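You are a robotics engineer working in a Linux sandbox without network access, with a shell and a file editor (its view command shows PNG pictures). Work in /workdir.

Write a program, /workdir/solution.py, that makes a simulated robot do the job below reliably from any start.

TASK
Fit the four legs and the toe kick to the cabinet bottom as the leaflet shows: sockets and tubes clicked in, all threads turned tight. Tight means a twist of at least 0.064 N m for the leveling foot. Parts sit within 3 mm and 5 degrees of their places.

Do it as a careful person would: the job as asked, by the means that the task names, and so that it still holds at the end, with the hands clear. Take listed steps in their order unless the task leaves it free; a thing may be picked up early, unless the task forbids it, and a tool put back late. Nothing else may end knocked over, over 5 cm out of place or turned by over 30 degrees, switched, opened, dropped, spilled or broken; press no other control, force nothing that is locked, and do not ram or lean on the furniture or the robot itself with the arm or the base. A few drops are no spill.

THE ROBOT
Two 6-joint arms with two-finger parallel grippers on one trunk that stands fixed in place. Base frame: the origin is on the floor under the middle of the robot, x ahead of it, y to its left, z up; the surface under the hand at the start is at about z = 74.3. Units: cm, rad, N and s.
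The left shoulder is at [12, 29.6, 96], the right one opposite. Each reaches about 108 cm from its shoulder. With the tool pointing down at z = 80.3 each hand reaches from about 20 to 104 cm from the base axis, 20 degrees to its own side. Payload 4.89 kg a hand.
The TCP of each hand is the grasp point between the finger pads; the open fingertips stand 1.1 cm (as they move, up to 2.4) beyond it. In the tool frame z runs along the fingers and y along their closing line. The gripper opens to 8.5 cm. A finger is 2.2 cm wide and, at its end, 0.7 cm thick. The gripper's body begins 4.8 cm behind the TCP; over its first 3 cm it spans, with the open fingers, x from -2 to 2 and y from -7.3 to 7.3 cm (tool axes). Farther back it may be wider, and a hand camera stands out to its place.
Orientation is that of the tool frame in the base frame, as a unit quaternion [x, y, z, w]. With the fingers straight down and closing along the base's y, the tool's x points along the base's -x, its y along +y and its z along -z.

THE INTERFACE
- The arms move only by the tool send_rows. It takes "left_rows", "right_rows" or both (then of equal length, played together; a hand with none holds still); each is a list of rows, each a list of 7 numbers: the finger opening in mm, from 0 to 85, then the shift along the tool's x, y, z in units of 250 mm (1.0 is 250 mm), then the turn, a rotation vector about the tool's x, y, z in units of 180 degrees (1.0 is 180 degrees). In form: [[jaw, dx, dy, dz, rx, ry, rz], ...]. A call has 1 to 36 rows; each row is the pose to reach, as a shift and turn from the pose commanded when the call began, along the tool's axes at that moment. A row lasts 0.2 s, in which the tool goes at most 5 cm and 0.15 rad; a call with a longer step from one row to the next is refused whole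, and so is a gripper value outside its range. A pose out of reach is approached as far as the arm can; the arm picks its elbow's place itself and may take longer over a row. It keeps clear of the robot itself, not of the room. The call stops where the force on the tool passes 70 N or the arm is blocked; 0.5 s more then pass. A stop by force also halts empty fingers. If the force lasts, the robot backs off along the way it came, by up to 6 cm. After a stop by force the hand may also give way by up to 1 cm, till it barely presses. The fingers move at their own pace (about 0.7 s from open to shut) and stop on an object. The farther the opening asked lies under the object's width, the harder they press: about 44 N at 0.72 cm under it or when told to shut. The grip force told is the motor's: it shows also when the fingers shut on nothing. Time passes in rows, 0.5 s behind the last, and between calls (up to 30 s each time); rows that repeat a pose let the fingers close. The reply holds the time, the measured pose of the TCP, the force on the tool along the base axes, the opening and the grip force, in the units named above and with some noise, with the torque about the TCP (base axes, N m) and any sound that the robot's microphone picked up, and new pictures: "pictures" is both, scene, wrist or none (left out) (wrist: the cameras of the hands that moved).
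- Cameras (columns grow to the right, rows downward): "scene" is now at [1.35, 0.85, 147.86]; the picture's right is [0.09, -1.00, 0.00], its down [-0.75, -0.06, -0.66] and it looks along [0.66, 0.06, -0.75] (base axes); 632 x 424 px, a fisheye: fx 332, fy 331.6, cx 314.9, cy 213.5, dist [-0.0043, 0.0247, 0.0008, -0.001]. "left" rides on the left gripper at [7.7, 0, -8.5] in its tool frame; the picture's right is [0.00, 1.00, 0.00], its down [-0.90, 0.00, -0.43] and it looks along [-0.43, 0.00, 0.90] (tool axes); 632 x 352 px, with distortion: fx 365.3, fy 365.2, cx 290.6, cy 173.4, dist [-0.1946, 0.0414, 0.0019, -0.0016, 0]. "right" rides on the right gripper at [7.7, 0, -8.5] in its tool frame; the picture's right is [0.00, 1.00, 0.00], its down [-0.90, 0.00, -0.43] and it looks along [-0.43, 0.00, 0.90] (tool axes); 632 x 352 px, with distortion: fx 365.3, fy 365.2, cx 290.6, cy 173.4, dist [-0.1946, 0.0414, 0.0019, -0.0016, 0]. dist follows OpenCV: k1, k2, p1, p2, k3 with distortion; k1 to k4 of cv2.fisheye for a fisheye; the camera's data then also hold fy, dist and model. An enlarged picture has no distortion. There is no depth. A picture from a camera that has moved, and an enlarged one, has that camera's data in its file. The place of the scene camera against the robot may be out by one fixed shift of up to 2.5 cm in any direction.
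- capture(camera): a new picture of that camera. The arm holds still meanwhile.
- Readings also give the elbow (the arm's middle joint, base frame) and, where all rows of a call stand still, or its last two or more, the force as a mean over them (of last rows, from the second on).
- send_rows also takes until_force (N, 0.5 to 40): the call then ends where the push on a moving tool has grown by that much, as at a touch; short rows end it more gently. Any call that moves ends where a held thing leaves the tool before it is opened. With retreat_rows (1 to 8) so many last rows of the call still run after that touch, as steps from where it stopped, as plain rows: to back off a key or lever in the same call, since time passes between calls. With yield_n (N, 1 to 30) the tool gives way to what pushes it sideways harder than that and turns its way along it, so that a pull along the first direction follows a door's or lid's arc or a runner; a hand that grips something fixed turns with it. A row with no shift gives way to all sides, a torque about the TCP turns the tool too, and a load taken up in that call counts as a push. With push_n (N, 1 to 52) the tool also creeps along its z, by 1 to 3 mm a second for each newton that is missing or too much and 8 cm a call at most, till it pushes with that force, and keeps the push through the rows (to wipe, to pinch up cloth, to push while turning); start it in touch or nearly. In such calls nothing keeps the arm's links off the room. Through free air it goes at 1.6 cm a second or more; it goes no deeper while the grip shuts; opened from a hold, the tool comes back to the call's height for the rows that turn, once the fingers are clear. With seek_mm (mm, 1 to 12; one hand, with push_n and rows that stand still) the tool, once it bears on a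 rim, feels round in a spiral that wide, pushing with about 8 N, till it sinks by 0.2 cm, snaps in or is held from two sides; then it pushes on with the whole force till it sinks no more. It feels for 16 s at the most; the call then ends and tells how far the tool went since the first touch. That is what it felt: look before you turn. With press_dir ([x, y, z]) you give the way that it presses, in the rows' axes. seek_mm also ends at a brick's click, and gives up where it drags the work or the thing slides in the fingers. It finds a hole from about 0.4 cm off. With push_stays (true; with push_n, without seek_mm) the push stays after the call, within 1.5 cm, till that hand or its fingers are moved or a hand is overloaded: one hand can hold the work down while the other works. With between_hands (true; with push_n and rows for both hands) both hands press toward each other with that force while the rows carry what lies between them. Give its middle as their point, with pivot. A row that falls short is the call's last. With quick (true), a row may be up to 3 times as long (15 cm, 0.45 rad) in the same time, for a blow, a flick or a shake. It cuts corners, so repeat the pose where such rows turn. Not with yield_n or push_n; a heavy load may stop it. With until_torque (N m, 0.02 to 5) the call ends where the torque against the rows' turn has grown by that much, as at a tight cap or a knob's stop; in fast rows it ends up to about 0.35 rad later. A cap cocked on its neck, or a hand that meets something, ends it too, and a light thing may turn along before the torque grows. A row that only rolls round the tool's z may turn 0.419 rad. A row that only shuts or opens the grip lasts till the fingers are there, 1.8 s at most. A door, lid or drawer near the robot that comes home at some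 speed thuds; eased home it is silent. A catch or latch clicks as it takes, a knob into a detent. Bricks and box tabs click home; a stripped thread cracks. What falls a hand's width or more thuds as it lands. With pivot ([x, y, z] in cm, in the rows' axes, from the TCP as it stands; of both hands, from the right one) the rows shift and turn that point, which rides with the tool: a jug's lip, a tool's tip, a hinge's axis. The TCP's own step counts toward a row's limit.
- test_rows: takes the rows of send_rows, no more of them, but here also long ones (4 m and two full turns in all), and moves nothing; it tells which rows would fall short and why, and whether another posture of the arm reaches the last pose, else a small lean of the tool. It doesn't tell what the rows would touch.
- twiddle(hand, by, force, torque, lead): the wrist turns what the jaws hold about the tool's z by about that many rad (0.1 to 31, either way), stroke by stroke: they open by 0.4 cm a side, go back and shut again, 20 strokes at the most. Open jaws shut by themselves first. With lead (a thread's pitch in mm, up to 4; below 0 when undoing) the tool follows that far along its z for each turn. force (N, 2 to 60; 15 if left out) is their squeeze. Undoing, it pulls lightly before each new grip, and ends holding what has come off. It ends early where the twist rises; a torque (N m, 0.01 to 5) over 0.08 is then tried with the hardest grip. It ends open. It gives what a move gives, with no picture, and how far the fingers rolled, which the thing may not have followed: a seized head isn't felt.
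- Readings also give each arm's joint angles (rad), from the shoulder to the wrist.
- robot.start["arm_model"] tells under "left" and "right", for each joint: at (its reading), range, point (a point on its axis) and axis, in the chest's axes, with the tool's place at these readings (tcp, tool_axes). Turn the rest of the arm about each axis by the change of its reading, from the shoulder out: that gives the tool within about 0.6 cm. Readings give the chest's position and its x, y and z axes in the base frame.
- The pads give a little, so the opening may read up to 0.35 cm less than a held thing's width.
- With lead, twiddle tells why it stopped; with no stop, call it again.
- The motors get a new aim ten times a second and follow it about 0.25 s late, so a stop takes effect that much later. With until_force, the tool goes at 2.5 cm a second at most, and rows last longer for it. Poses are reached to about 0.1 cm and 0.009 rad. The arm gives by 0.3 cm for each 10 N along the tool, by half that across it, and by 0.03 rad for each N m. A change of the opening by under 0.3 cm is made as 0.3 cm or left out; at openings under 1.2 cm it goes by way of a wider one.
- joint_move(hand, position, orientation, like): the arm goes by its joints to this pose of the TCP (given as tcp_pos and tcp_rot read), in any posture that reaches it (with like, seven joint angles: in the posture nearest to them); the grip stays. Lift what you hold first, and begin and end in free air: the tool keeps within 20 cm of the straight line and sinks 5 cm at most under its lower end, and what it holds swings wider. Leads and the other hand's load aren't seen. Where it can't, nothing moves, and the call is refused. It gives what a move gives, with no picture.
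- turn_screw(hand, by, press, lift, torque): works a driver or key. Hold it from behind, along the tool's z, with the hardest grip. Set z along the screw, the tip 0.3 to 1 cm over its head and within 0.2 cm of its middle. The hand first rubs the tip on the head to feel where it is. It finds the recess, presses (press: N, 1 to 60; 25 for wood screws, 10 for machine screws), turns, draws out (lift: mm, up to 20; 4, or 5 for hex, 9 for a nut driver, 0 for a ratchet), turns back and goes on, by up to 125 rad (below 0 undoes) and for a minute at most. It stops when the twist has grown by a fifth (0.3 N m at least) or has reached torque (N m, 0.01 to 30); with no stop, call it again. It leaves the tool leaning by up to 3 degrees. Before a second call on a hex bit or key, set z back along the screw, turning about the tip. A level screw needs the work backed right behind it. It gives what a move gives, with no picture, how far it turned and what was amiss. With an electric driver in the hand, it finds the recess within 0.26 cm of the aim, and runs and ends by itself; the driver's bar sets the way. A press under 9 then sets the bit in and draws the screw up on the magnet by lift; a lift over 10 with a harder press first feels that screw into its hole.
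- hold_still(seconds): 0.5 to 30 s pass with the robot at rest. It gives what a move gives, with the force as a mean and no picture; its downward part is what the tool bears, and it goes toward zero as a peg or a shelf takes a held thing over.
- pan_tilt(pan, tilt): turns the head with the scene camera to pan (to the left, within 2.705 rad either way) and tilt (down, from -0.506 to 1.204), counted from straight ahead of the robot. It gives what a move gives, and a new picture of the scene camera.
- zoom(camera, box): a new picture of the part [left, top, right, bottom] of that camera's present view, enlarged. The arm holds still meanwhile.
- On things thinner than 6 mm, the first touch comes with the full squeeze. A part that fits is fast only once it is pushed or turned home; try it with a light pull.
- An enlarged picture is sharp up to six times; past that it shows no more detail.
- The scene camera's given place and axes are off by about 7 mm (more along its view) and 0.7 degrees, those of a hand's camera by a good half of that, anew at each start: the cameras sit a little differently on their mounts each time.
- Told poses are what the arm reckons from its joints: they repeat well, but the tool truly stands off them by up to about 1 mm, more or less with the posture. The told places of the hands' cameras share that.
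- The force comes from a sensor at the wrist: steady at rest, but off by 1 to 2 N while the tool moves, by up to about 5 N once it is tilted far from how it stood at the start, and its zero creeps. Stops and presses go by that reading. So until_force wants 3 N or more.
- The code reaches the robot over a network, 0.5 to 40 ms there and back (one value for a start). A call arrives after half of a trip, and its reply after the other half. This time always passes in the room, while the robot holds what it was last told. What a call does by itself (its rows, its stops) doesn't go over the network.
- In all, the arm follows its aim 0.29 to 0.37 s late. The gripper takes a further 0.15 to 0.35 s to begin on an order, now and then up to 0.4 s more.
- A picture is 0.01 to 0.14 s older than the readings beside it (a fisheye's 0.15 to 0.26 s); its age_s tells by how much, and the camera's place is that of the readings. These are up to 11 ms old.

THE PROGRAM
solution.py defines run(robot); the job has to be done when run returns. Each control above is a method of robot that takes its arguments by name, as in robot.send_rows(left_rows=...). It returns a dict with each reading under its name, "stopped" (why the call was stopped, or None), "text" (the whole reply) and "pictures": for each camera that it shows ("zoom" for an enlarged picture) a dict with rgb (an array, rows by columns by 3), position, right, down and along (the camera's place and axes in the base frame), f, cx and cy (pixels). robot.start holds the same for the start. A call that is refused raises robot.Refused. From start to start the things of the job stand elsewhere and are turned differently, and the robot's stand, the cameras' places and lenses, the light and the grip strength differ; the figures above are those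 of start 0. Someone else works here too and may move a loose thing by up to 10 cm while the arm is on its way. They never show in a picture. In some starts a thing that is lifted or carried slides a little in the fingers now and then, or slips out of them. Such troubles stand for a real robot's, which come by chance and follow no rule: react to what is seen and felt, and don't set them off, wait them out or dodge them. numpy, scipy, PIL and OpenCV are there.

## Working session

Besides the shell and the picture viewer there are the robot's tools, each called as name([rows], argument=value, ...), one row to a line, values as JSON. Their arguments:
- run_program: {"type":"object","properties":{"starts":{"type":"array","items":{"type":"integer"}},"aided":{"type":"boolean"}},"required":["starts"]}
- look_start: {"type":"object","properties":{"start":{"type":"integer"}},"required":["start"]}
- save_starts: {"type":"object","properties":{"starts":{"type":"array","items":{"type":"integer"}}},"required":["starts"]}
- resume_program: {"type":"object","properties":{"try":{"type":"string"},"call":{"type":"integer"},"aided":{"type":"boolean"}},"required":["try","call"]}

Start 0 reads:
time_s: 0.0
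left_tcp_pos: [56.08, 51.17, 105.58]
left_tcp_rot: [0.0, 1.0, 0.0, 0.0]
left_ft_force: [0.0, 0.0, 0.0]
left_torque: [0.0, 0.0, 0.0]
left_width: 8.5
left_gripper_force: 0.0
left_joint angles: [-0.447, 0.021, 0.0, 1.773, 1.794, 1.571, -0.447]
left_elbow: [7.1, 41.8, 138.5]
right_tcp_pos: [55.88, -4.97, 104.86]
right_tcp_rot: [0.001, 1.0, 0.001, 0.001]
right_ft_force: [0.0, 0.0, 0.0]
right_torque: [0.0, 0.0, 0.0]
right_width: 8.5
right_gripper_force: 0.1
right_joint angles: [0.421, 0.291, 0.0, 1.477, 1.77, 1.571, 0.422]
right_elbow: [16.79, -36.4, 136.7]
chest position: [0.01, -0.01, 96.0]
chest axes: [[1.0, 0.0, 0.0], [0.0, 1.0, 0.0], [0.0, 0.0, 1.0]]
head pan, tilt: [0.086, 0.853]
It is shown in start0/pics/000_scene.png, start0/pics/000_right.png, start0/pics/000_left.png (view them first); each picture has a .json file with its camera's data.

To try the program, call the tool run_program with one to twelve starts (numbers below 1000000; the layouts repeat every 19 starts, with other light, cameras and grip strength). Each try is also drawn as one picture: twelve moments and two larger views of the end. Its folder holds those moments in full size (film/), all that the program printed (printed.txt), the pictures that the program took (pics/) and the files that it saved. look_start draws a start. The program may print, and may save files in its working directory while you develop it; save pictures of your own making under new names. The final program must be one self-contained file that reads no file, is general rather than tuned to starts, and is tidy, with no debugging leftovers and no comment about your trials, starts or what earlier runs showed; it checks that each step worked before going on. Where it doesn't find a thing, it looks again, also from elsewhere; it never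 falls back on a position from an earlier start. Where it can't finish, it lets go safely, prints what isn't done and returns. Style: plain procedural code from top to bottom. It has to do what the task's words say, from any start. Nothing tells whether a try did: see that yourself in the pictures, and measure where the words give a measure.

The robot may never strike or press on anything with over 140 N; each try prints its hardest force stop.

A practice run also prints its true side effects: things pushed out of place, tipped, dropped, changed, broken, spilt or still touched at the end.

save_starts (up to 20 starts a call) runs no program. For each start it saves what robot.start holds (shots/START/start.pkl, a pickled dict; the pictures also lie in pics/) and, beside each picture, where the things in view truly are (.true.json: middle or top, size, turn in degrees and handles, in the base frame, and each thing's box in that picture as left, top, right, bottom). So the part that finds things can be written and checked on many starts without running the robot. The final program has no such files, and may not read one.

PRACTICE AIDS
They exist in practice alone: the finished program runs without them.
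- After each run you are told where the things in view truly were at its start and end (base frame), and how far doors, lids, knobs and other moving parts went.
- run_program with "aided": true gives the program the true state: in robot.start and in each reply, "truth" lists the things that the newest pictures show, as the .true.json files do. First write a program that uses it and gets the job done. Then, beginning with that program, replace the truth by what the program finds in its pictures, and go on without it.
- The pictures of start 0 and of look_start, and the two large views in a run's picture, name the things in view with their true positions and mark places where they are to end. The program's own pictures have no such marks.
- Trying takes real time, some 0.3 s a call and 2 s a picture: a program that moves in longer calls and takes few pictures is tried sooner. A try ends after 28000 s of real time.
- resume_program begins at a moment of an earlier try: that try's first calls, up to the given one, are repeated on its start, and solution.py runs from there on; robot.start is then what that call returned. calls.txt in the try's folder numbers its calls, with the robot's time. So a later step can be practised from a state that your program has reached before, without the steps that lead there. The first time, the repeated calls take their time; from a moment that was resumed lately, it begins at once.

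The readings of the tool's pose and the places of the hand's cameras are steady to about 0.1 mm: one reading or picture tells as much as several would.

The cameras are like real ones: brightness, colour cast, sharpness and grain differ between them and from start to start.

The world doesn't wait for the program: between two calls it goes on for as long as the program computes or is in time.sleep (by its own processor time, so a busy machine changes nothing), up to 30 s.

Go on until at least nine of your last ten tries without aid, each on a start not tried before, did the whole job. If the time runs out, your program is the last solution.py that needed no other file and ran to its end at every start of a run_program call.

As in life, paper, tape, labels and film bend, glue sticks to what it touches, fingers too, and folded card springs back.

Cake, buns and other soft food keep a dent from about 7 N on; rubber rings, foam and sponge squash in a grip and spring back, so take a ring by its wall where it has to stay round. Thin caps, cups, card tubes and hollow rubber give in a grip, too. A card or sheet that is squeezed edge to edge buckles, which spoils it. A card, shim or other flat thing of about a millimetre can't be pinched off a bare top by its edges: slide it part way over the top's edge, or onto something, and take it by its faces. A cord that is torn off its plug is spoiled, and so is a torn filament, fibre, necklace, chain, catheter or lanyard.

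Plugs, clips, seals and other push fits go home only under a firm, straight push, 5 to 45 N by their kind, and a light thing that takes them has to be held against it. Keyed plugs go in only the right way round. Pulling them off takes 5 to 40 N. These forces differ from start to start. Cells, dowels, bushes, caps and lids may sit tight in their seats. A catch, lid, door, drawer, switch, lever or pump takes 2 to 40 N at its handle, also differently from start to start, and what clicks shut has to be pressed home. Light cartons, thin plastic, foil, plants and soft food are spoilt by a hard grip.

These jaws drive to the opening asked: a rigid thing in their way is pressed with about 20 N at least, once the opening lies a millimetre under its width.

```bash
cd /workdir; ls -laR . | head -50; cat start0/pics/*.json; nproc; python3 -c "import numpy, scipy, cv2, PIL; print(numpy.__version__, scipy.__version__, cv2.__version__, PIL.__version__)"; pip list 2>/dev/null
```

```text
.:
total 16
drwxr-xr-x  4 agent agent 4096 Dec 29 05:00 .
drwxr-xr-x 22 root  root  4096 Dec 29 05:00 ..
drwxr-xr-x  2 agent agent 4096 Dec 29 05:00 pics
drwxr-xr-x  3 agent agent 4096 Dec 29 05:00 start0

./pics:
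total 8
drwxr-xr-x 2 agent agent 4096 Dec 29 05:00 .
drwxr-xr-x 4 agent agent 4096 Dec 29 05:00 ..

./start0:
total 12
drwxr-xr-x 3 agent agent 4096 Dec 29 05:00 .
drwxr-xr-x 4 agent agent 4096 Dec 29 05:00 ..
drwxr-xr-x 2 agent agent 4096 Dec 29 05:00 pics

./start0/pics:
total 1020
drwxr-xr-x 2 agent agent   4096 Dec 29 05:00 .
drwxr-xr-x 3 agent agent   4096 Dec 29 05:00 ..
-rw-r--r-- 1 agent agent    270 Jan  1  1970 000_left.json
-rw-r--r-- 1 agent agent 323168 Jan  1  1970 000_left.png
-rw-r--r-- 1 agent agent    271 Jan  1  1970 000_right.json
-rw-r--r-- 1 agent agent 291186 Jan  1  1970 000_right.png
-rw-r--r-- 1 agent agent    270 Jan  1  1970 000_scene.json
-rw-r--r-- 1 agent agent 404110 Jan  1  1970 000_scene.png
{"position": [48.39, 51.18, 114.09], "right": [0.0011, 1.0, 0.0012], "down": [0.902, -0.0015, 0.4319], "along": [0.4319, 0.0006, -0.902], "f": 365.3, "cx": 290.6, "cy": 173.4, "fy": 365.2, "dist": [-0.1946, 0.0414, 0.0019, -0.0016, 0], "model": "radial", "age_s": 0.049}{"position": [48.15, -4.91, 113.26], "right": [0.0021, 1.0, 0.002], "down": [0.9015, -0.0028, 0.4327], "along": [0.4327, 0.0009, -0.9015], "f": 365.3, "cx": 290.6, "cy": 173.4, "fy": 365.2, "dist": [-0.1946, 0.0414, 0.0019, -0.0016, 0], "model": "radial", "age_s": 0.028}{"position": [1.35, 0.85, 147.86], "right": [0.0857, -0.9963, 0.0], "down": [-0.7507, -0.0645, -0.6575], "along": [0.6551, 0.0563, -0.7535], "f": 332.0, "cx": 314.9, "cy": 213.5, "fy": 331.6, "dist": [-0.0043, 0.0247, 0.0008, -0.001], "model": "fisheye", "age_s": 0.224}2
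2.3.5 1.16.1 4.12.0 12.3.0
```

View /workdir/start0/pics/000_scene.png

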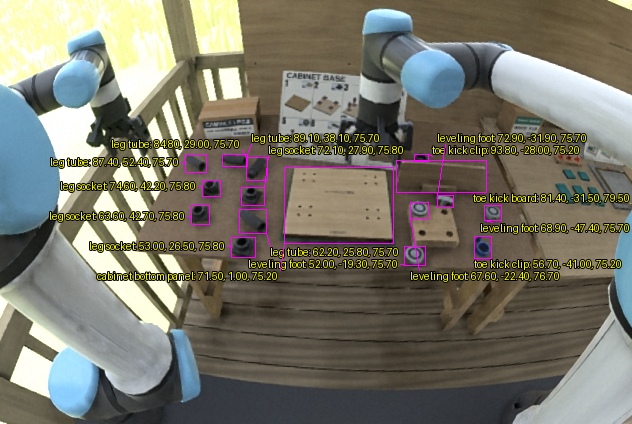

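View /workdir/start0/pics/000_right.png

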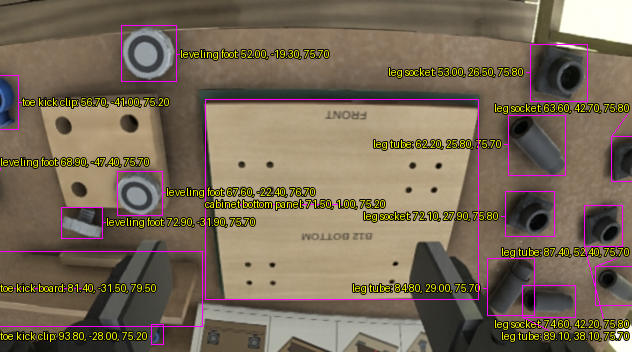

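View /workdir/start0/pics/000_left.png

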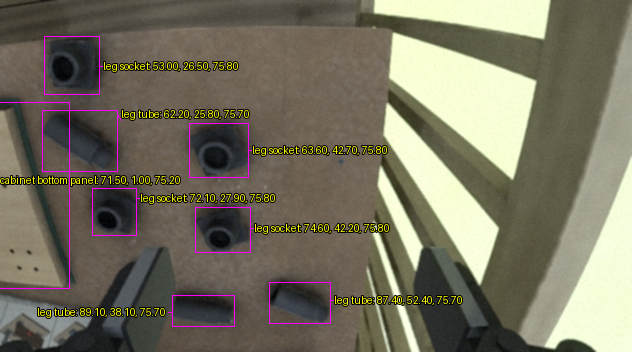

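```bash
cd /workdir; cat > solution.py <<'EOF'
import numpy as np, pickle
def run(robot):
    s = robot.start
    for k,v in s.items():
        if k!='pictures': print(k, v)
    print([m for m in dir(robot) if not m.startswith('_')])
    r = robot.send_rows(right_rows=[[85,0,-0.16*i,0,0,0,0] for i in range(1,13)])
    print(r['text'])
    r = robot.capture(camera='scene')
    print(r['text'])
    r = robot.zoom(camera='scene', box=[270,60,420,160])
    print(r['text'])
    print({k:(v if k!='rgb' else v.shape) for k,v in r['pictures']['zoom'].items()})
    r = robot.zoom(camera='scene', box=[275,65,350,115])
    r = robot.zoom(camera='scene', box=[340,65,415,115])
    r = robot.zoom(camera='scene', box=[275,105,350,155])
    r = robot.zoom(camera='scene', box=[340,105,415,155])
    r = robot.zoom(camera='scene', box=[170,145,290,265])
    r = robot.zoom(camera='scene', box=[275,155,405,255])
    r = robot.zoom(camera='scene', box=[390,145,510,270])
EOF
```

```text
(no output)
```

run_program(starts=[0], aided=true)

```text
start 0: the program ran to its end; ended at 4 s after 10 calls; force stops 0; side effects: none; picture: runs/001_start0/film.png
truly, at the start (base frame, cm): toe kick clip middle [56.7, -41.0, 75.2], turned 98.0 degrees; toe kick clip middle [93.8, -28.0, 75.2], turned -83.0 degrees; toe kick board middle [81.4, -31.5, 79.5], turned -90.0 degrees; leg socket middle [53.0, 26.5, 75.8], turned 173.0 degrees; leg tube middle [87.4, 52.4, 75.7], turned 60.0 degrees; leveling foot middle [52.0, -19.3, 75.7], turned -60.0 degrees; leg socket middle [63.6, 42.7, 75.8], turned 107.0 degrees; leg tube middle [62.2, 25.8, 75.7], turned 54.0 degrees; leveling foot middle [68.9, -47.4, 75.7], turned -60.0 degrees; leg socket middle [72.1, 27.9, 75.8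], turned -110.0 degrees; leg tube middle [84.8, 29.0, 75.7], turned 165.0 degrees; leveling foot middle [67.6, -22.4, 76.7], turned -90.0 degrees; leg socket middle [74.6, 42.2, 75.8], turned -69.0 degrees; leg tube middle [89.1, 38.1, 75.7], turned 80.0 degrees; leveling foot middle [72.9, -31.9, 75.7], turned -35.0 degrees; cabinet bottom panel middle [71.5, 1.0, 75.2], turned -90.0 degrees
truly, at the end (base frame, cm): toe kick clip middle [56.7, -41.0, 75.2], turned 98.0 degrees; toe kick clip middle [93.8, -28.0, 75.2], turned -83.0 degrees; toe kick board middle [81.4, -31.5, 79.5], turned -90.0 degrees; leg socket middle [53.0, 26.5, 75.8], turned 173.0 degrees; leg tube middle [87.4, 52.4, 75.7], turned 60.0 degrees; leveling foot middle [52.0, -19.3, 75.7], turned -60.0 degrees; leg socket middle [63.6, 42.7, 75.8], turned 107.0 degrees; leg tube middle [62.2, 25.8, 75.7], turned 54.0 degrees; leveling foot middle [68.9, -47.4, 75.7], turned -60.0 degrees; leg socket middle [72.1, 27.9, 75.8], turned -110.0 degrees; leg tube middle [84.8, 29.0, 75.7], turned 165.0 degrees; leveling foot middle [67.6, -22.4, 76.7], turned -90.0 degrees; leg socket middle [74.6, 42.2, 75.8], turned -69.0 degrees; leg tube middle [89.1, 38.1, 75.7], turned 80.0 degrees; leveling foot middle [72.9, -31.9, 75.7], turned -35.0 degrees
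6706, 2.96706], [-1.65806, 1.95477], [0.0, 0.0], [0.03491, 2.86234], [-1.15192, 4.76475], [-2.96706, 2.96706], [-3.05433, 3.05433]], 'point': [[6.0, 42.0, 0.0], [11.97, 29.56, 0.0], [11.97, 29.56, 0.0], [7.12, 41.76, 42.49], [41.58, 58.3, 33.78], [47.07, 46.85, 33.78], [56.09, 51.18, 23.78]], 'axis': [[0.0, 0.0, -1.0], [-0.4327, 0.9015, 0.0], [0.0, 0.0, 0.0], [-0.4327, 0.9015, 0.0], [0.4327, -0.9015, 0.0], [0.9015, 0.4327, -0.0004], [0.0004, 0.0001, 1.0]], 'slides': [False, False, False, False, False, False, False], 'tcp': [56.08, 51.18, 9.57], 'tool_axes': [[-1.0, -0.0001, 0.0004], [-0.0001, 1.0, -0.0001], [-0.0004, -0.0001, -1.0]]}, 'right': {'at': [0.42115, 0.2906, 0.0, 1.47707, 1.76907, 1.57045, 0.42202], 'range': [[-2.96706, 2.96706], [-1.65806, 1.95477], [0.0, 0.0], [0.03491, 2.86234], [-1.15192, 4.76475], [-2.96706, 2.96706], [-3.05433, 3.05433]], 'point': [[6.0, -42.0, 0.0], [0.36, -29.41, 0.0], [0.36, -29.41, 0.0], [16.83, -36.38, 40.72], [51.91, -20.67, 33.05], [46.72, -9.08, 33.05], [55.86, -4.98, 23.06]], 'axis': [[0.0, 0.0, 1.0], [-0.4087, 0.9126, 0.0], [0.0, 0.0, 0.0], [-0.4087, 0.9126, 0.0], [0.4087, -0.9126, 0.0], [-0.9126, -0.4087, -0.0013], [0.001, 0.0009, -1.0]], 'slides': [False, False, False, False, False, False, False], 'tcp': [55.87, -4.97, 8.85], 'tool_axes': [[-1.0, 0.001, -0.001], [0.001, 1.0, 0.0009], [0.001, 0.0009, -1.0]]}}
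['Refused', 'start']
time_s: 3.1
left_tcp_pos: [56.09, 51.16, 105.59]
left_tcp_rot: [0.0, 1.0, 0.0, 0.0]
left_ft_force: [-0.2, -0.2, 0.1]
left_torque: [0.02, -0.04, 0.0]
left_width: 8.5
left_gripper_force: 0.1
left_joint angles: [-0.447, 0.021, 0.0, 1.773, 1.794, 1.571, -0.447]
left_elbow: [7.1, 41.8, 138.5]
right_tcp_pos: [55.79, -53.04, 104.85]
right_tcp_rot: [0.0, 1.0, 0.002, 0.001]
right_ft_force: [0.3, 0.1, 0.5]
right_torque: [-0.04, 0.04, -0.03]
right_width: 8.5
right_gripper_force: 0.0
right_joint angles: [-0.485, 0.026, 0.0, 1.787, 1.813, 1.567, -0.485]
right_elbow: [7.31, -41.91, 138.51]
right joints allow a turn about the tool's z of: [3.491, -2.443]
chest position: [0.01, -0.02, 96.0]
chest axes: [[1.0, -0.0001, 0.0], [0.0001, 1.0, 0.0], [0.0, 0.0, 1.0]]
head pan, tilt: [0.086, 0.853]
taken
3.80 times; it has an f, cx and cy of its own
{'position': array([  1.35,   0.84, 147.86]), 'right': array([ 8.560e-02, -9.963e-01, -1.000e-04]), 'down': array([-0.7507, -0.0644, -0.6575]), 'along': array([ 0.6551,  0.0563, -0.7535]), 'f': 1263.0, 'cx': 184.9, 'cy': 745.8, 'age_s': 0.209, 'rgb': (632, 632, 3)}
```

save_starts(starts=[0,1,2,3,4,5,6,7,8,9,10,11,12,13,14,15,16,17,18])

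```text
shots/0: start.pkl, pics/000_scene.true.json, pics/000_right.true.json, pics/000_left.true.json
shots/1: start.pkl, pics/000_scene.true.json, pics/000_right.true.json, pics/000_left.true.json
shots/2: start.pkl, pics/000_scene.true.json, pics/000_right.true.json, pics/000_left.true.json
shots/3: start.pkl, pics/000_scene.true.json, pics/000_right.true.json, pics/000_left.true.json
shots/4: start.pkl, pics/000_scene.true.json, pics/000_right.true.json, pics/000_left.true.json
shots/5: start.pkl, pics/000_scene.true.json, pics/000_right.true.json, pics/000_left.true.json
shots/6: start.pkl, pics/000_scene.true.json, pics/000_right.true.json, pics/000_left.true.json
shots/7: start.pkl, pics/000_scene.true.json, pics/000_right.true.json, pics/000_left.true.json
shots/8: start.pkl, pics/000_scene.true.json, pics/000_right.true.json, pics/000_left.true.json
shots/9: start.pkl, pics/000_scene.true.json, pics/000_right.true.json, pics/000_left.true.json
shots/10: start.pkl, pics/000_scene.true.json, pics/000_right.true.json, pics/000_left.true.json
shots/11: start.pkl, pics/000_scene.true.json, pics/000_right.true.json, pics/000_left.true.json
shots/12: start.pkl, pics/000_scene.true.json, pics/000_right.true.json, pics/000_left.true.json
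shots/13: start.pkl, pics/000_scene.true.json, pics/000_right.true.json, pics/000_left.true.json
shots/14: start.pkl, pics/000_scene.true.json, pics/000_right.true.json, pics/000_left.true.json
shots/15: start.pkl, pics/000_scene.true.json, pics/000_right.true.json, pics/000_left.true.json
shots/16: start.pkl, pics/000_scene.true.json, pics/000_right.true.json, pics/000_left.true.json
shots/17: start.pkl, pics/000_scene.true.json, pics/000_right.true.json, pics/000_left.true.json
shots/18: start.pkl, pics/000_scene.true.json, pics/000_right.true.json, pics/000_left.true.json
```

```bash
cd /workdir; ls -R runs/001_start0 | head -60; cat runs/001_start0/calls.txt; head -c 5000 runs/001_start0/printed.txt; echo; cat shots/0/pics/000_scene.true.json
```

```text
runs/001_start0:
calls.txt
film
film.png
pics
printed.txt
solution.py

runs/001_start0/film:
00_0s.png
01_0s.png
02_0s.png
03_3s.png
04_3s.png
05_3s.png
06_3s.png
07_3s.png
08_3s.png
09_4s.png
10_4s.png
11_4s.png

runs/001_start0/pics:
000_left.json
000_left.png
000_right.json
000_right.png
000_scene.json
000_scene.png
002_scene.json
002_scene.png
003_zoom.json
003_zoom.png
004_zoom.json
004_zoom.png
005_zoom.json
005_zoom.png
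006_zoom.json
006_zoom.png
007_zoom.json
007_zoom.png
008_zoom.json
008_zoom.png
009_zoom.json
009_zoom.png
010_zoom.json
010_zoom.png
1 3.1 s send_rows
2 3.2 s capture
3 3.2 s zoom
4 3.2 s zoom
5 3.3 s zoom
6 3.3 s zoom
7 3.4 s zoom
8 3.4 s zoom
9 3.5 s zoom
10 3.5 s zoom
stopped None
text time_s: 0.0
left_tcp_pos: [56.08, 51.17, 105.58]
left_tcp_rot: [0.0, 1.0, 0.0, 0.0]
left_ft_force: [0.0, 0.0, 0.0]
left_torque: [0.0, 0.0, 0.0]
left_width: 8.5
left_gripper_force: 0.0
left_joint angles: [-0.447, 0.021, 0.0, 1.773, 1.794, 1.571, -0.447]
left_elbow: [7.1, 41.8, 138.5]
right_tcp_pos: [55.88, -4.97, 104.86]
right_tcp_rot: [0.001, 1.0, 0.001, 0.001]
right_ft_force: [0.0, 0.0, 0.0]
right_torque: [0.0, 0.0, 0.0]
right_width: 8.5
right_gripper_force: 0.1
right_joint angles: [0.421, 0.291, 0.0, 1.477, 1.77, 1.571, 0.422]
right_elbow: [16.79, -36.4, 136.7]
chest position: [0.01, -0.01, 96.0]
chest axes: [[1.0, 0.0, 0.0], [0.0, 1.0, 0.0], [0.0, 0.0, 1.0]]
head pan, tilt: [0.086, 0.853]
time_s 0.0
left_tcp_pos [56.08, 51.17, 105.58]
left_tcp_rot [0.0, 1.0, 0.0, 0.0]
left_ft_force [0.0, 0.0, 0.0]
left_torque [0.0, 0.0, 0.0]
left_width 8.5
left_gripper_force 0.0
left_joint angles [-0.447, 0.021, 0.0, 1.773, 1.794, 1.571, -0.447]
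left_elbow [7.1, 41.8, 138.5]
right_tcp_pos [55.88, -4.97, 104.86]
right_tcp_rot [0.001, 1.0, 0.001, 0.001]
right_ft_force [0.0, 0.0, 0.0]
right_torque [0.0, 0.0, 0.0]
right_width 8.5
right_gripper_force 0.1
right_joint angles [0.421, 0.291, 0.0, 1.477, 1.77, 1.571, 0.422]
right_elbow [16.79, -36.4, 136.7]
chest position [0.01, -0.01, 96.0]
chest axes [[1.0, 0.0, 0.0], [0.0, 1.0, 0.0], [0.0, 0.0, 1.0]]
head pan, tilt [0.086, 0.853]
truth [{'name': 'toe kick clip', 'centre': [56.7, -41.0, 75.2], 'size': [4.3, 5.9, 2.3], 'yaw': 98.0, 'tilt': 0, 'foot_top_z': [74.0, 76.3]}, {'name': 'toe kick clip', 'centre': [93.8, -28.0, 75.2], 'size': [4.3, 5.9, 2.3], 'yaw': -83.0, 'tilt': 0, 'foot_top_z': [74.0, 76.3]}, {'name': 'toe kick board', 'centre': [81.4, -31.5, 79.5], 'size': [28.0, 2.2, 10.0], 'yaw': -90.0, 'tilt': 0, 'foot_top_z': [74.5, 84.5]}, {'name': 'leg socket', 'centre': [53.0, 26.5, 75.8], 'size': [5.4, 5.4, 3.5], 'yaw': 173.0, 'tilt': 0, 'foot_top_z': [74.0, 77.5]}, {'name': 'leg tube', 'centre': [87.4, 52.4, 75.7], 'size': [3.4, 3.4, 8.6], 'yaw': 60.0, 'tilt': 90, 'foot_top_z': [74.0, 77.4]}, {'name': 'leveling foot', 'centre': [52.0, -19.3, 75.7], 'size': [5.1, 5.1, 3.5], 'yaw': -60.0, 'tilt': 0, 'foot_top_z': [74.0, 77.5]}, {'name': 'leg socket', 'centre': [63.6, 42.7, 75.8], 'size': [5.4, 5.4, 3.5], 'yaw': 107.0, 'tilt': 0, 'foot_top_z': [74.0, 77.5]}, {'name': 'leg tube', 'centre': [62.2, 25.8, 75.7], 'size': [3.4, 3.4, 8.6], 'yaw': 54.0, 'tilt': 90, 'foot_top_z': [74.0, 77.4]}, {'name': 'leveling foot', 'centre': [68.9, -47.4, 75.7], 'size': [5.1, 5.1, 3.5], 'yaw': -60.0, 'tilt': 0, 'foot_top_z': [74.0, 77.5]}, {'name': 'leg socket', 'centre': [72.1, 27.9, 75.8], 'size': [5.4, 5.4, 3.5], 'yaw': -110.0, 'tilt': 0, 'foot_top_z': [74.0, 77.5]}, {'name': 'leg tube',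 'centre': [84.8, 29.0, 75.7], 'size': [3.4, 3.4, 8.6], 'yaw': 165.0, 'tilt': 90, 'foot_top_z': [74.0, 77.4]}, {'name': 'leveling foot', 'centre': [67.6, -22.4, 76.7], 'size': [5.1, 5.1, 3.5], 'yaw': -90.0, 'tilt': 0, 'foot_top_z': [75.0, 78.5]}, {'name': 'leg socket', 'centre': [74.6, 42.2, 75.8], 'size': [5.4, 5.4, 3.5], 'yaw': -69.0, 'tilt': 0, 'foot_top_z': [74.0, 77.5]}, {'name': 'leg tube', 'centre': [89.1, 38.1, 75.7], 'size': [3.4, 3.4, 8.6], 'yaw': 80.0, 'tilt': 90, 'foot_top_z': [74.0, 77.4]}, {'name': 'leveling foot', 'centre': [72.9, -31.9, 75.7], 'size': [5.1, 5.1, 3.5], 'yaw': -35.0, 'tilt': 49, 'foot_top_z': [72.3, 79.1]}, {'name': 'cabinet bottom panel', 'centre': [71.5, 1.0, 75.2], 'size': [30.0, 28.0, 1.8], 'yaw': -90.0, 'tilt': 0, 'foot_top_z': [74.3, 76.1]}]
arm_model {'left': {'at': [-0.4475, 0.02129, 0.0, 1.77343, 1.79437, 1.57097, -0.4475], 'range': [[-2.96706, 2.96706], [-1.65806, 1.95477], [0.0, 0.0], [0.03491, 2.86234], [-1.15192, 4.76475], [-2.96706, 2.96706], [-3.05433, 3.05433]], 'point': [[6.0, 42.0, 0.0], [11.97, 29.56, 0.0], [11.97, 29.56, 0.0], [7.12, 41.76, 42.49], [41.58, 58.3, 33.78], [47.07, 46.85, 33.78], [56.09, 51.18, 23.78]], 'axis': [[0.0, 0.0, -1.0], [-0.4327, 0.9015, 0.0], [0.0, 0.0, 0.0], [-0.4327, 0.9015, 0.0], [0.4327, -0.9015, 0.0], [0.9015, 0.4327, -0.0004], [0.0004, 0.0001, 1.0]], 'slides': [False, False, False, False, False, False, False], 'tcp': [56.08, 51.18, 9.57], 'tool_axes': [[-1.0, -0.0001, 0.0004], [-0.0001, 1.0, -0.0001], [-0.0004, -0.0001, -1.0]]}, 'right': {'at': [0.42115, 0.2906, 0.0, 1.47707, 1.76907, 1.57045, 0.42202], 'range': [[-2.96706, 2.96706], [-1.65806, 1.95477], [0.0, 0.0], [0.03491, 2.86234], [-1.15192, 4.76475], [-2.96706, 2.96706], [-3.05433, 3.05433]], 'point': [[6.0, -42.0, 0.0], [0.36, -29.41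, 0.0], [0.36, -29.41, 0.0], [16.83, -36.38, 40.72], [51.91, -20.67, 33.05], [46.72, -9.08, 33.05], [55.86, -4.98, 23.06]], 'axis': [[0.0, 0.0, 1.0], [-0.4087, 0.9126, 0.0], [0.0, 0.0, 0.0], [-0.4087, 0.9126, 0.0], [0.4087, -0.9126, 0.0], [-0.9126, -0.4087, -0.0013], [0.001, 0.0009, -1.0]], 'slides': [False, False, False, False, False, False, False], 'tcp': [55.87, -4.97, 8.85], 'tool_axes': [[-1.0, 0.001, -0.001], [0.001, 1.0, 0.
{"time_s": 0.0, "things": [{"name": "toe kick clip", "centre": [56.7, -41.0, 75.2], "size": [4.3, 5.9, 2.3], "yaw": 98.0, "tilt": 0, "foot_top_z": [74.0, 76.3], "box": [474, 236, 491, 258]}, {"name": "toe kick clip", "centre": [93.8, -28.0, 75.2], "size": [4.3, 5.9, 2.3], "yaw": -83.0, "tilt": 0, "foot_top_z": [74.0, 76.3], "box": [414, 154, 428, 161]}, {"name": "toe kick board", "centre": [81.4, -31.5, 79.5], "size": [28.0, 2.2, 10.0], "yaw": -90.0, "tilt": 0, "foot_top_z": [74.5, 84.5], "box": [396, 160, 486, 192]}, {"name": "leg socket", "centre": [53.0, 26.5, 75.8], "size": [5.4, 5.4, 3.5], "yaw": 173.0, "tilt": 0, "foot_top_z": [74.0, 77.5], "box": [231, 237, 255, 257]}, {"name": "leg tube", "centre": [87.4, 52.4, 75.7], "size": [3.4, 3.4, 8.6], "yaw": 60.0, "tilt": 90, "foot_top_z": [74.0, 77.4], "box": [185, 154, 206, 172]}, {"name": "leveling foot", "centre": [52.0, -19.3, 75.7], "size": [5.1, 5.1, 3.5], "yaw": -60.0, "tilt": 0, "foot_top_z": [74.0, 77.5], "box": [404, 246, 425, 265]}, {"name": "leg socket", "centre": [63.6, 42.7, 75.8], "size": [5.4, 5.4, 3.5], "yaw": 107.0, "tilt": 0, "foot_top_z": [74.0, 77.5], "box": [191, 205, 209, 224]}, {"name": "leg tube", "centre": [62.2, 25.8, 75.7], "size": [3.4, 3.4, 8.6], "yaw": 54.0, "tilt": 90, "foot_top_z": [74.0, 77.4], "box": [239, 209, 266, 233]}, {"name": "leveling foot", "centre": [68.9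, -47.4, 75.7], "size": [5.1, 5.1, 3.5], "yaw": -60.0, "tilt": 0, "foot_top_z": [74.0, 77.5], "box": [484, 205, 501, 220]}, {"name": "leg socket", "centre": [72.1, 27.9, 75.8], "size": [5.4, 5.4, 3.5], "yaw": -110.0, "tilt": 0, "foot_top_z": [74.0, 77.5], "box": [241, 187, 264, 205]}, {"name": "leg tube", "centre": [84.8, 29.0, 75.7], "size": [3.4, 3.4, 8.6], "yaw": 165.0, "tilt": 90, "foot_top_z": [74.0, 77.4], "box": [246, 157, 267, 180]}, {"name": "leveling foot", "centre": [67.6, -22.4, 76.7], "size": [5.1, 5.1, 3.5], "yaw": -90.0, "tilt": 0, "foot_top_z": [75.0, 78.5], "box": [410, 202, 428, 218]}, {"name": "leg socket", "centre": [74.6, 42.2, 75.8], "size": [5.4, 5.4, 3.5], "yaw": -69.0, "tilt": 0, "foot_top_z": [74.0, 77.5], "box": [202, 180, 220, 196]}, {"name": "leg tube", "centre": [89.1, 38.1, 75.7], "size": [3.4, 3.4, 8.6], "yaw": 80.0, "tilt": 90, "foot_top_z": [74.0, 77.4], "box": [222, 154, 247, 166]}, {"name": "leveling foot", "centre": [72.9, -31.9, 75.7], "size": [5.1, 5.1, 3.5], "yaw": -35.0, "tilt": 49, "foot_top_z": [72.3, 79.1], "box": [437, 195, 453, 207]}, {"name": "cabinet bottom panel", "centre": [71.5, 1.0, 75.2], "size": [30.0, 28.0, 1.8], "yaw": -90.0, "tilt": 0, "foot_top_z": [74.3, 76.1], "box": [284, 167, 393, 243]}]}
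```

View /workdir/runs/001_start0/pics/003_zoom.png

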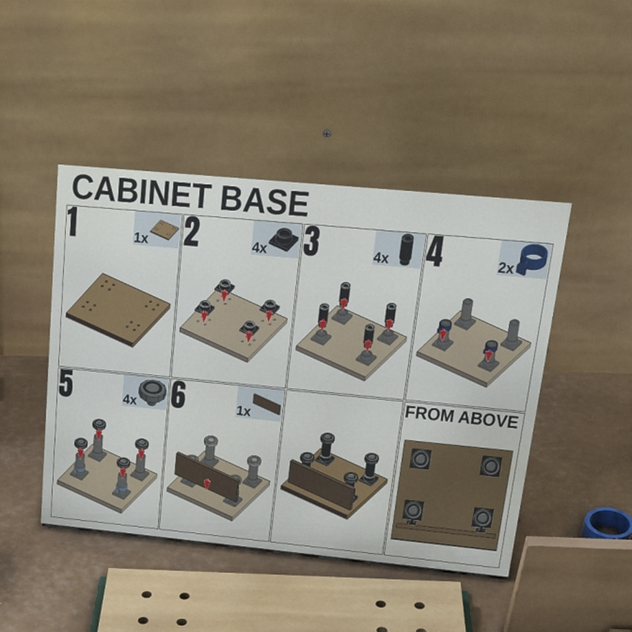

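View /workdir/runs/001_start0/film.png

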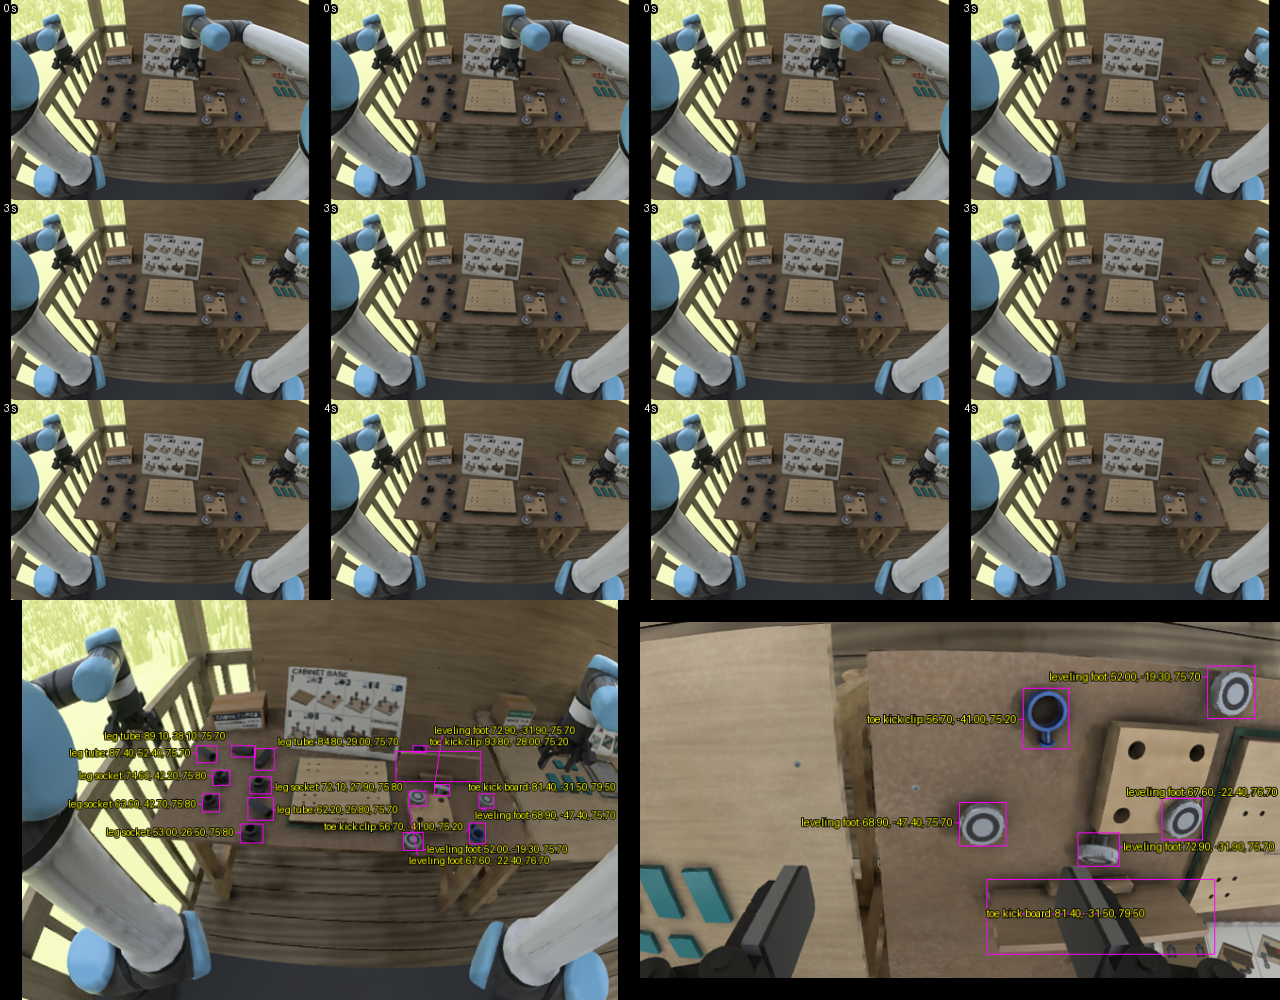

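```bash
cd /workdir; mkdir -p tmp; cat > mont.py <<'EOF'
import sys, cv2, numpy as np
def mont(files, out, cols=2, scale=1.0, labels=True):
    ims=[cv2.imread(f) if isinstance(f,str) else f for f in files]
    ims=[cv2.resize(i,None,fx=scale,fy=scale,interpolation=cv2.INTER_AREA if scale<1 else cv2.INTER_CUBIC) for i in ims]
    h=max(i.shape[0] for i in ims); w=max(i.shape[1] for i in ims)
    rows=(len(ims)+cols-1)//cols
    M=np.zeros((rows*h,cols*w,3),np.uint8)
    for k,i in enumerate(ims):
        i=i.copy()
        if labels and isinstance(files[k],str):
            p=files[k].split('/')
            cv2.putText(i,(p[-3] if len(p)>2 else '')+'/'+p[-1],(3,14),0,0.45,(0,255,255),1)
        M[k//cols*h:k//cols*h+i.shape[0],k%cols*w:k%cols*w+i.shape[1]]=i
    cv2.imwrite(out,M)
if __name__=='__main__':
    mont(sys.argv[4:],sys.argv[1],int(sys.argv[2]),float(sys.argv[3]))
EOF
python3 mont.py tmp/a.png 2 1 runs/001_start0/pics/00[4-7]_zoom.png; python3 mont.py tmp/b.png 3 1 runs/001_start0/pics/00[89]_zoom.png runs/001_start0/pics/010_zoom.png
```

```text
(no output)
```

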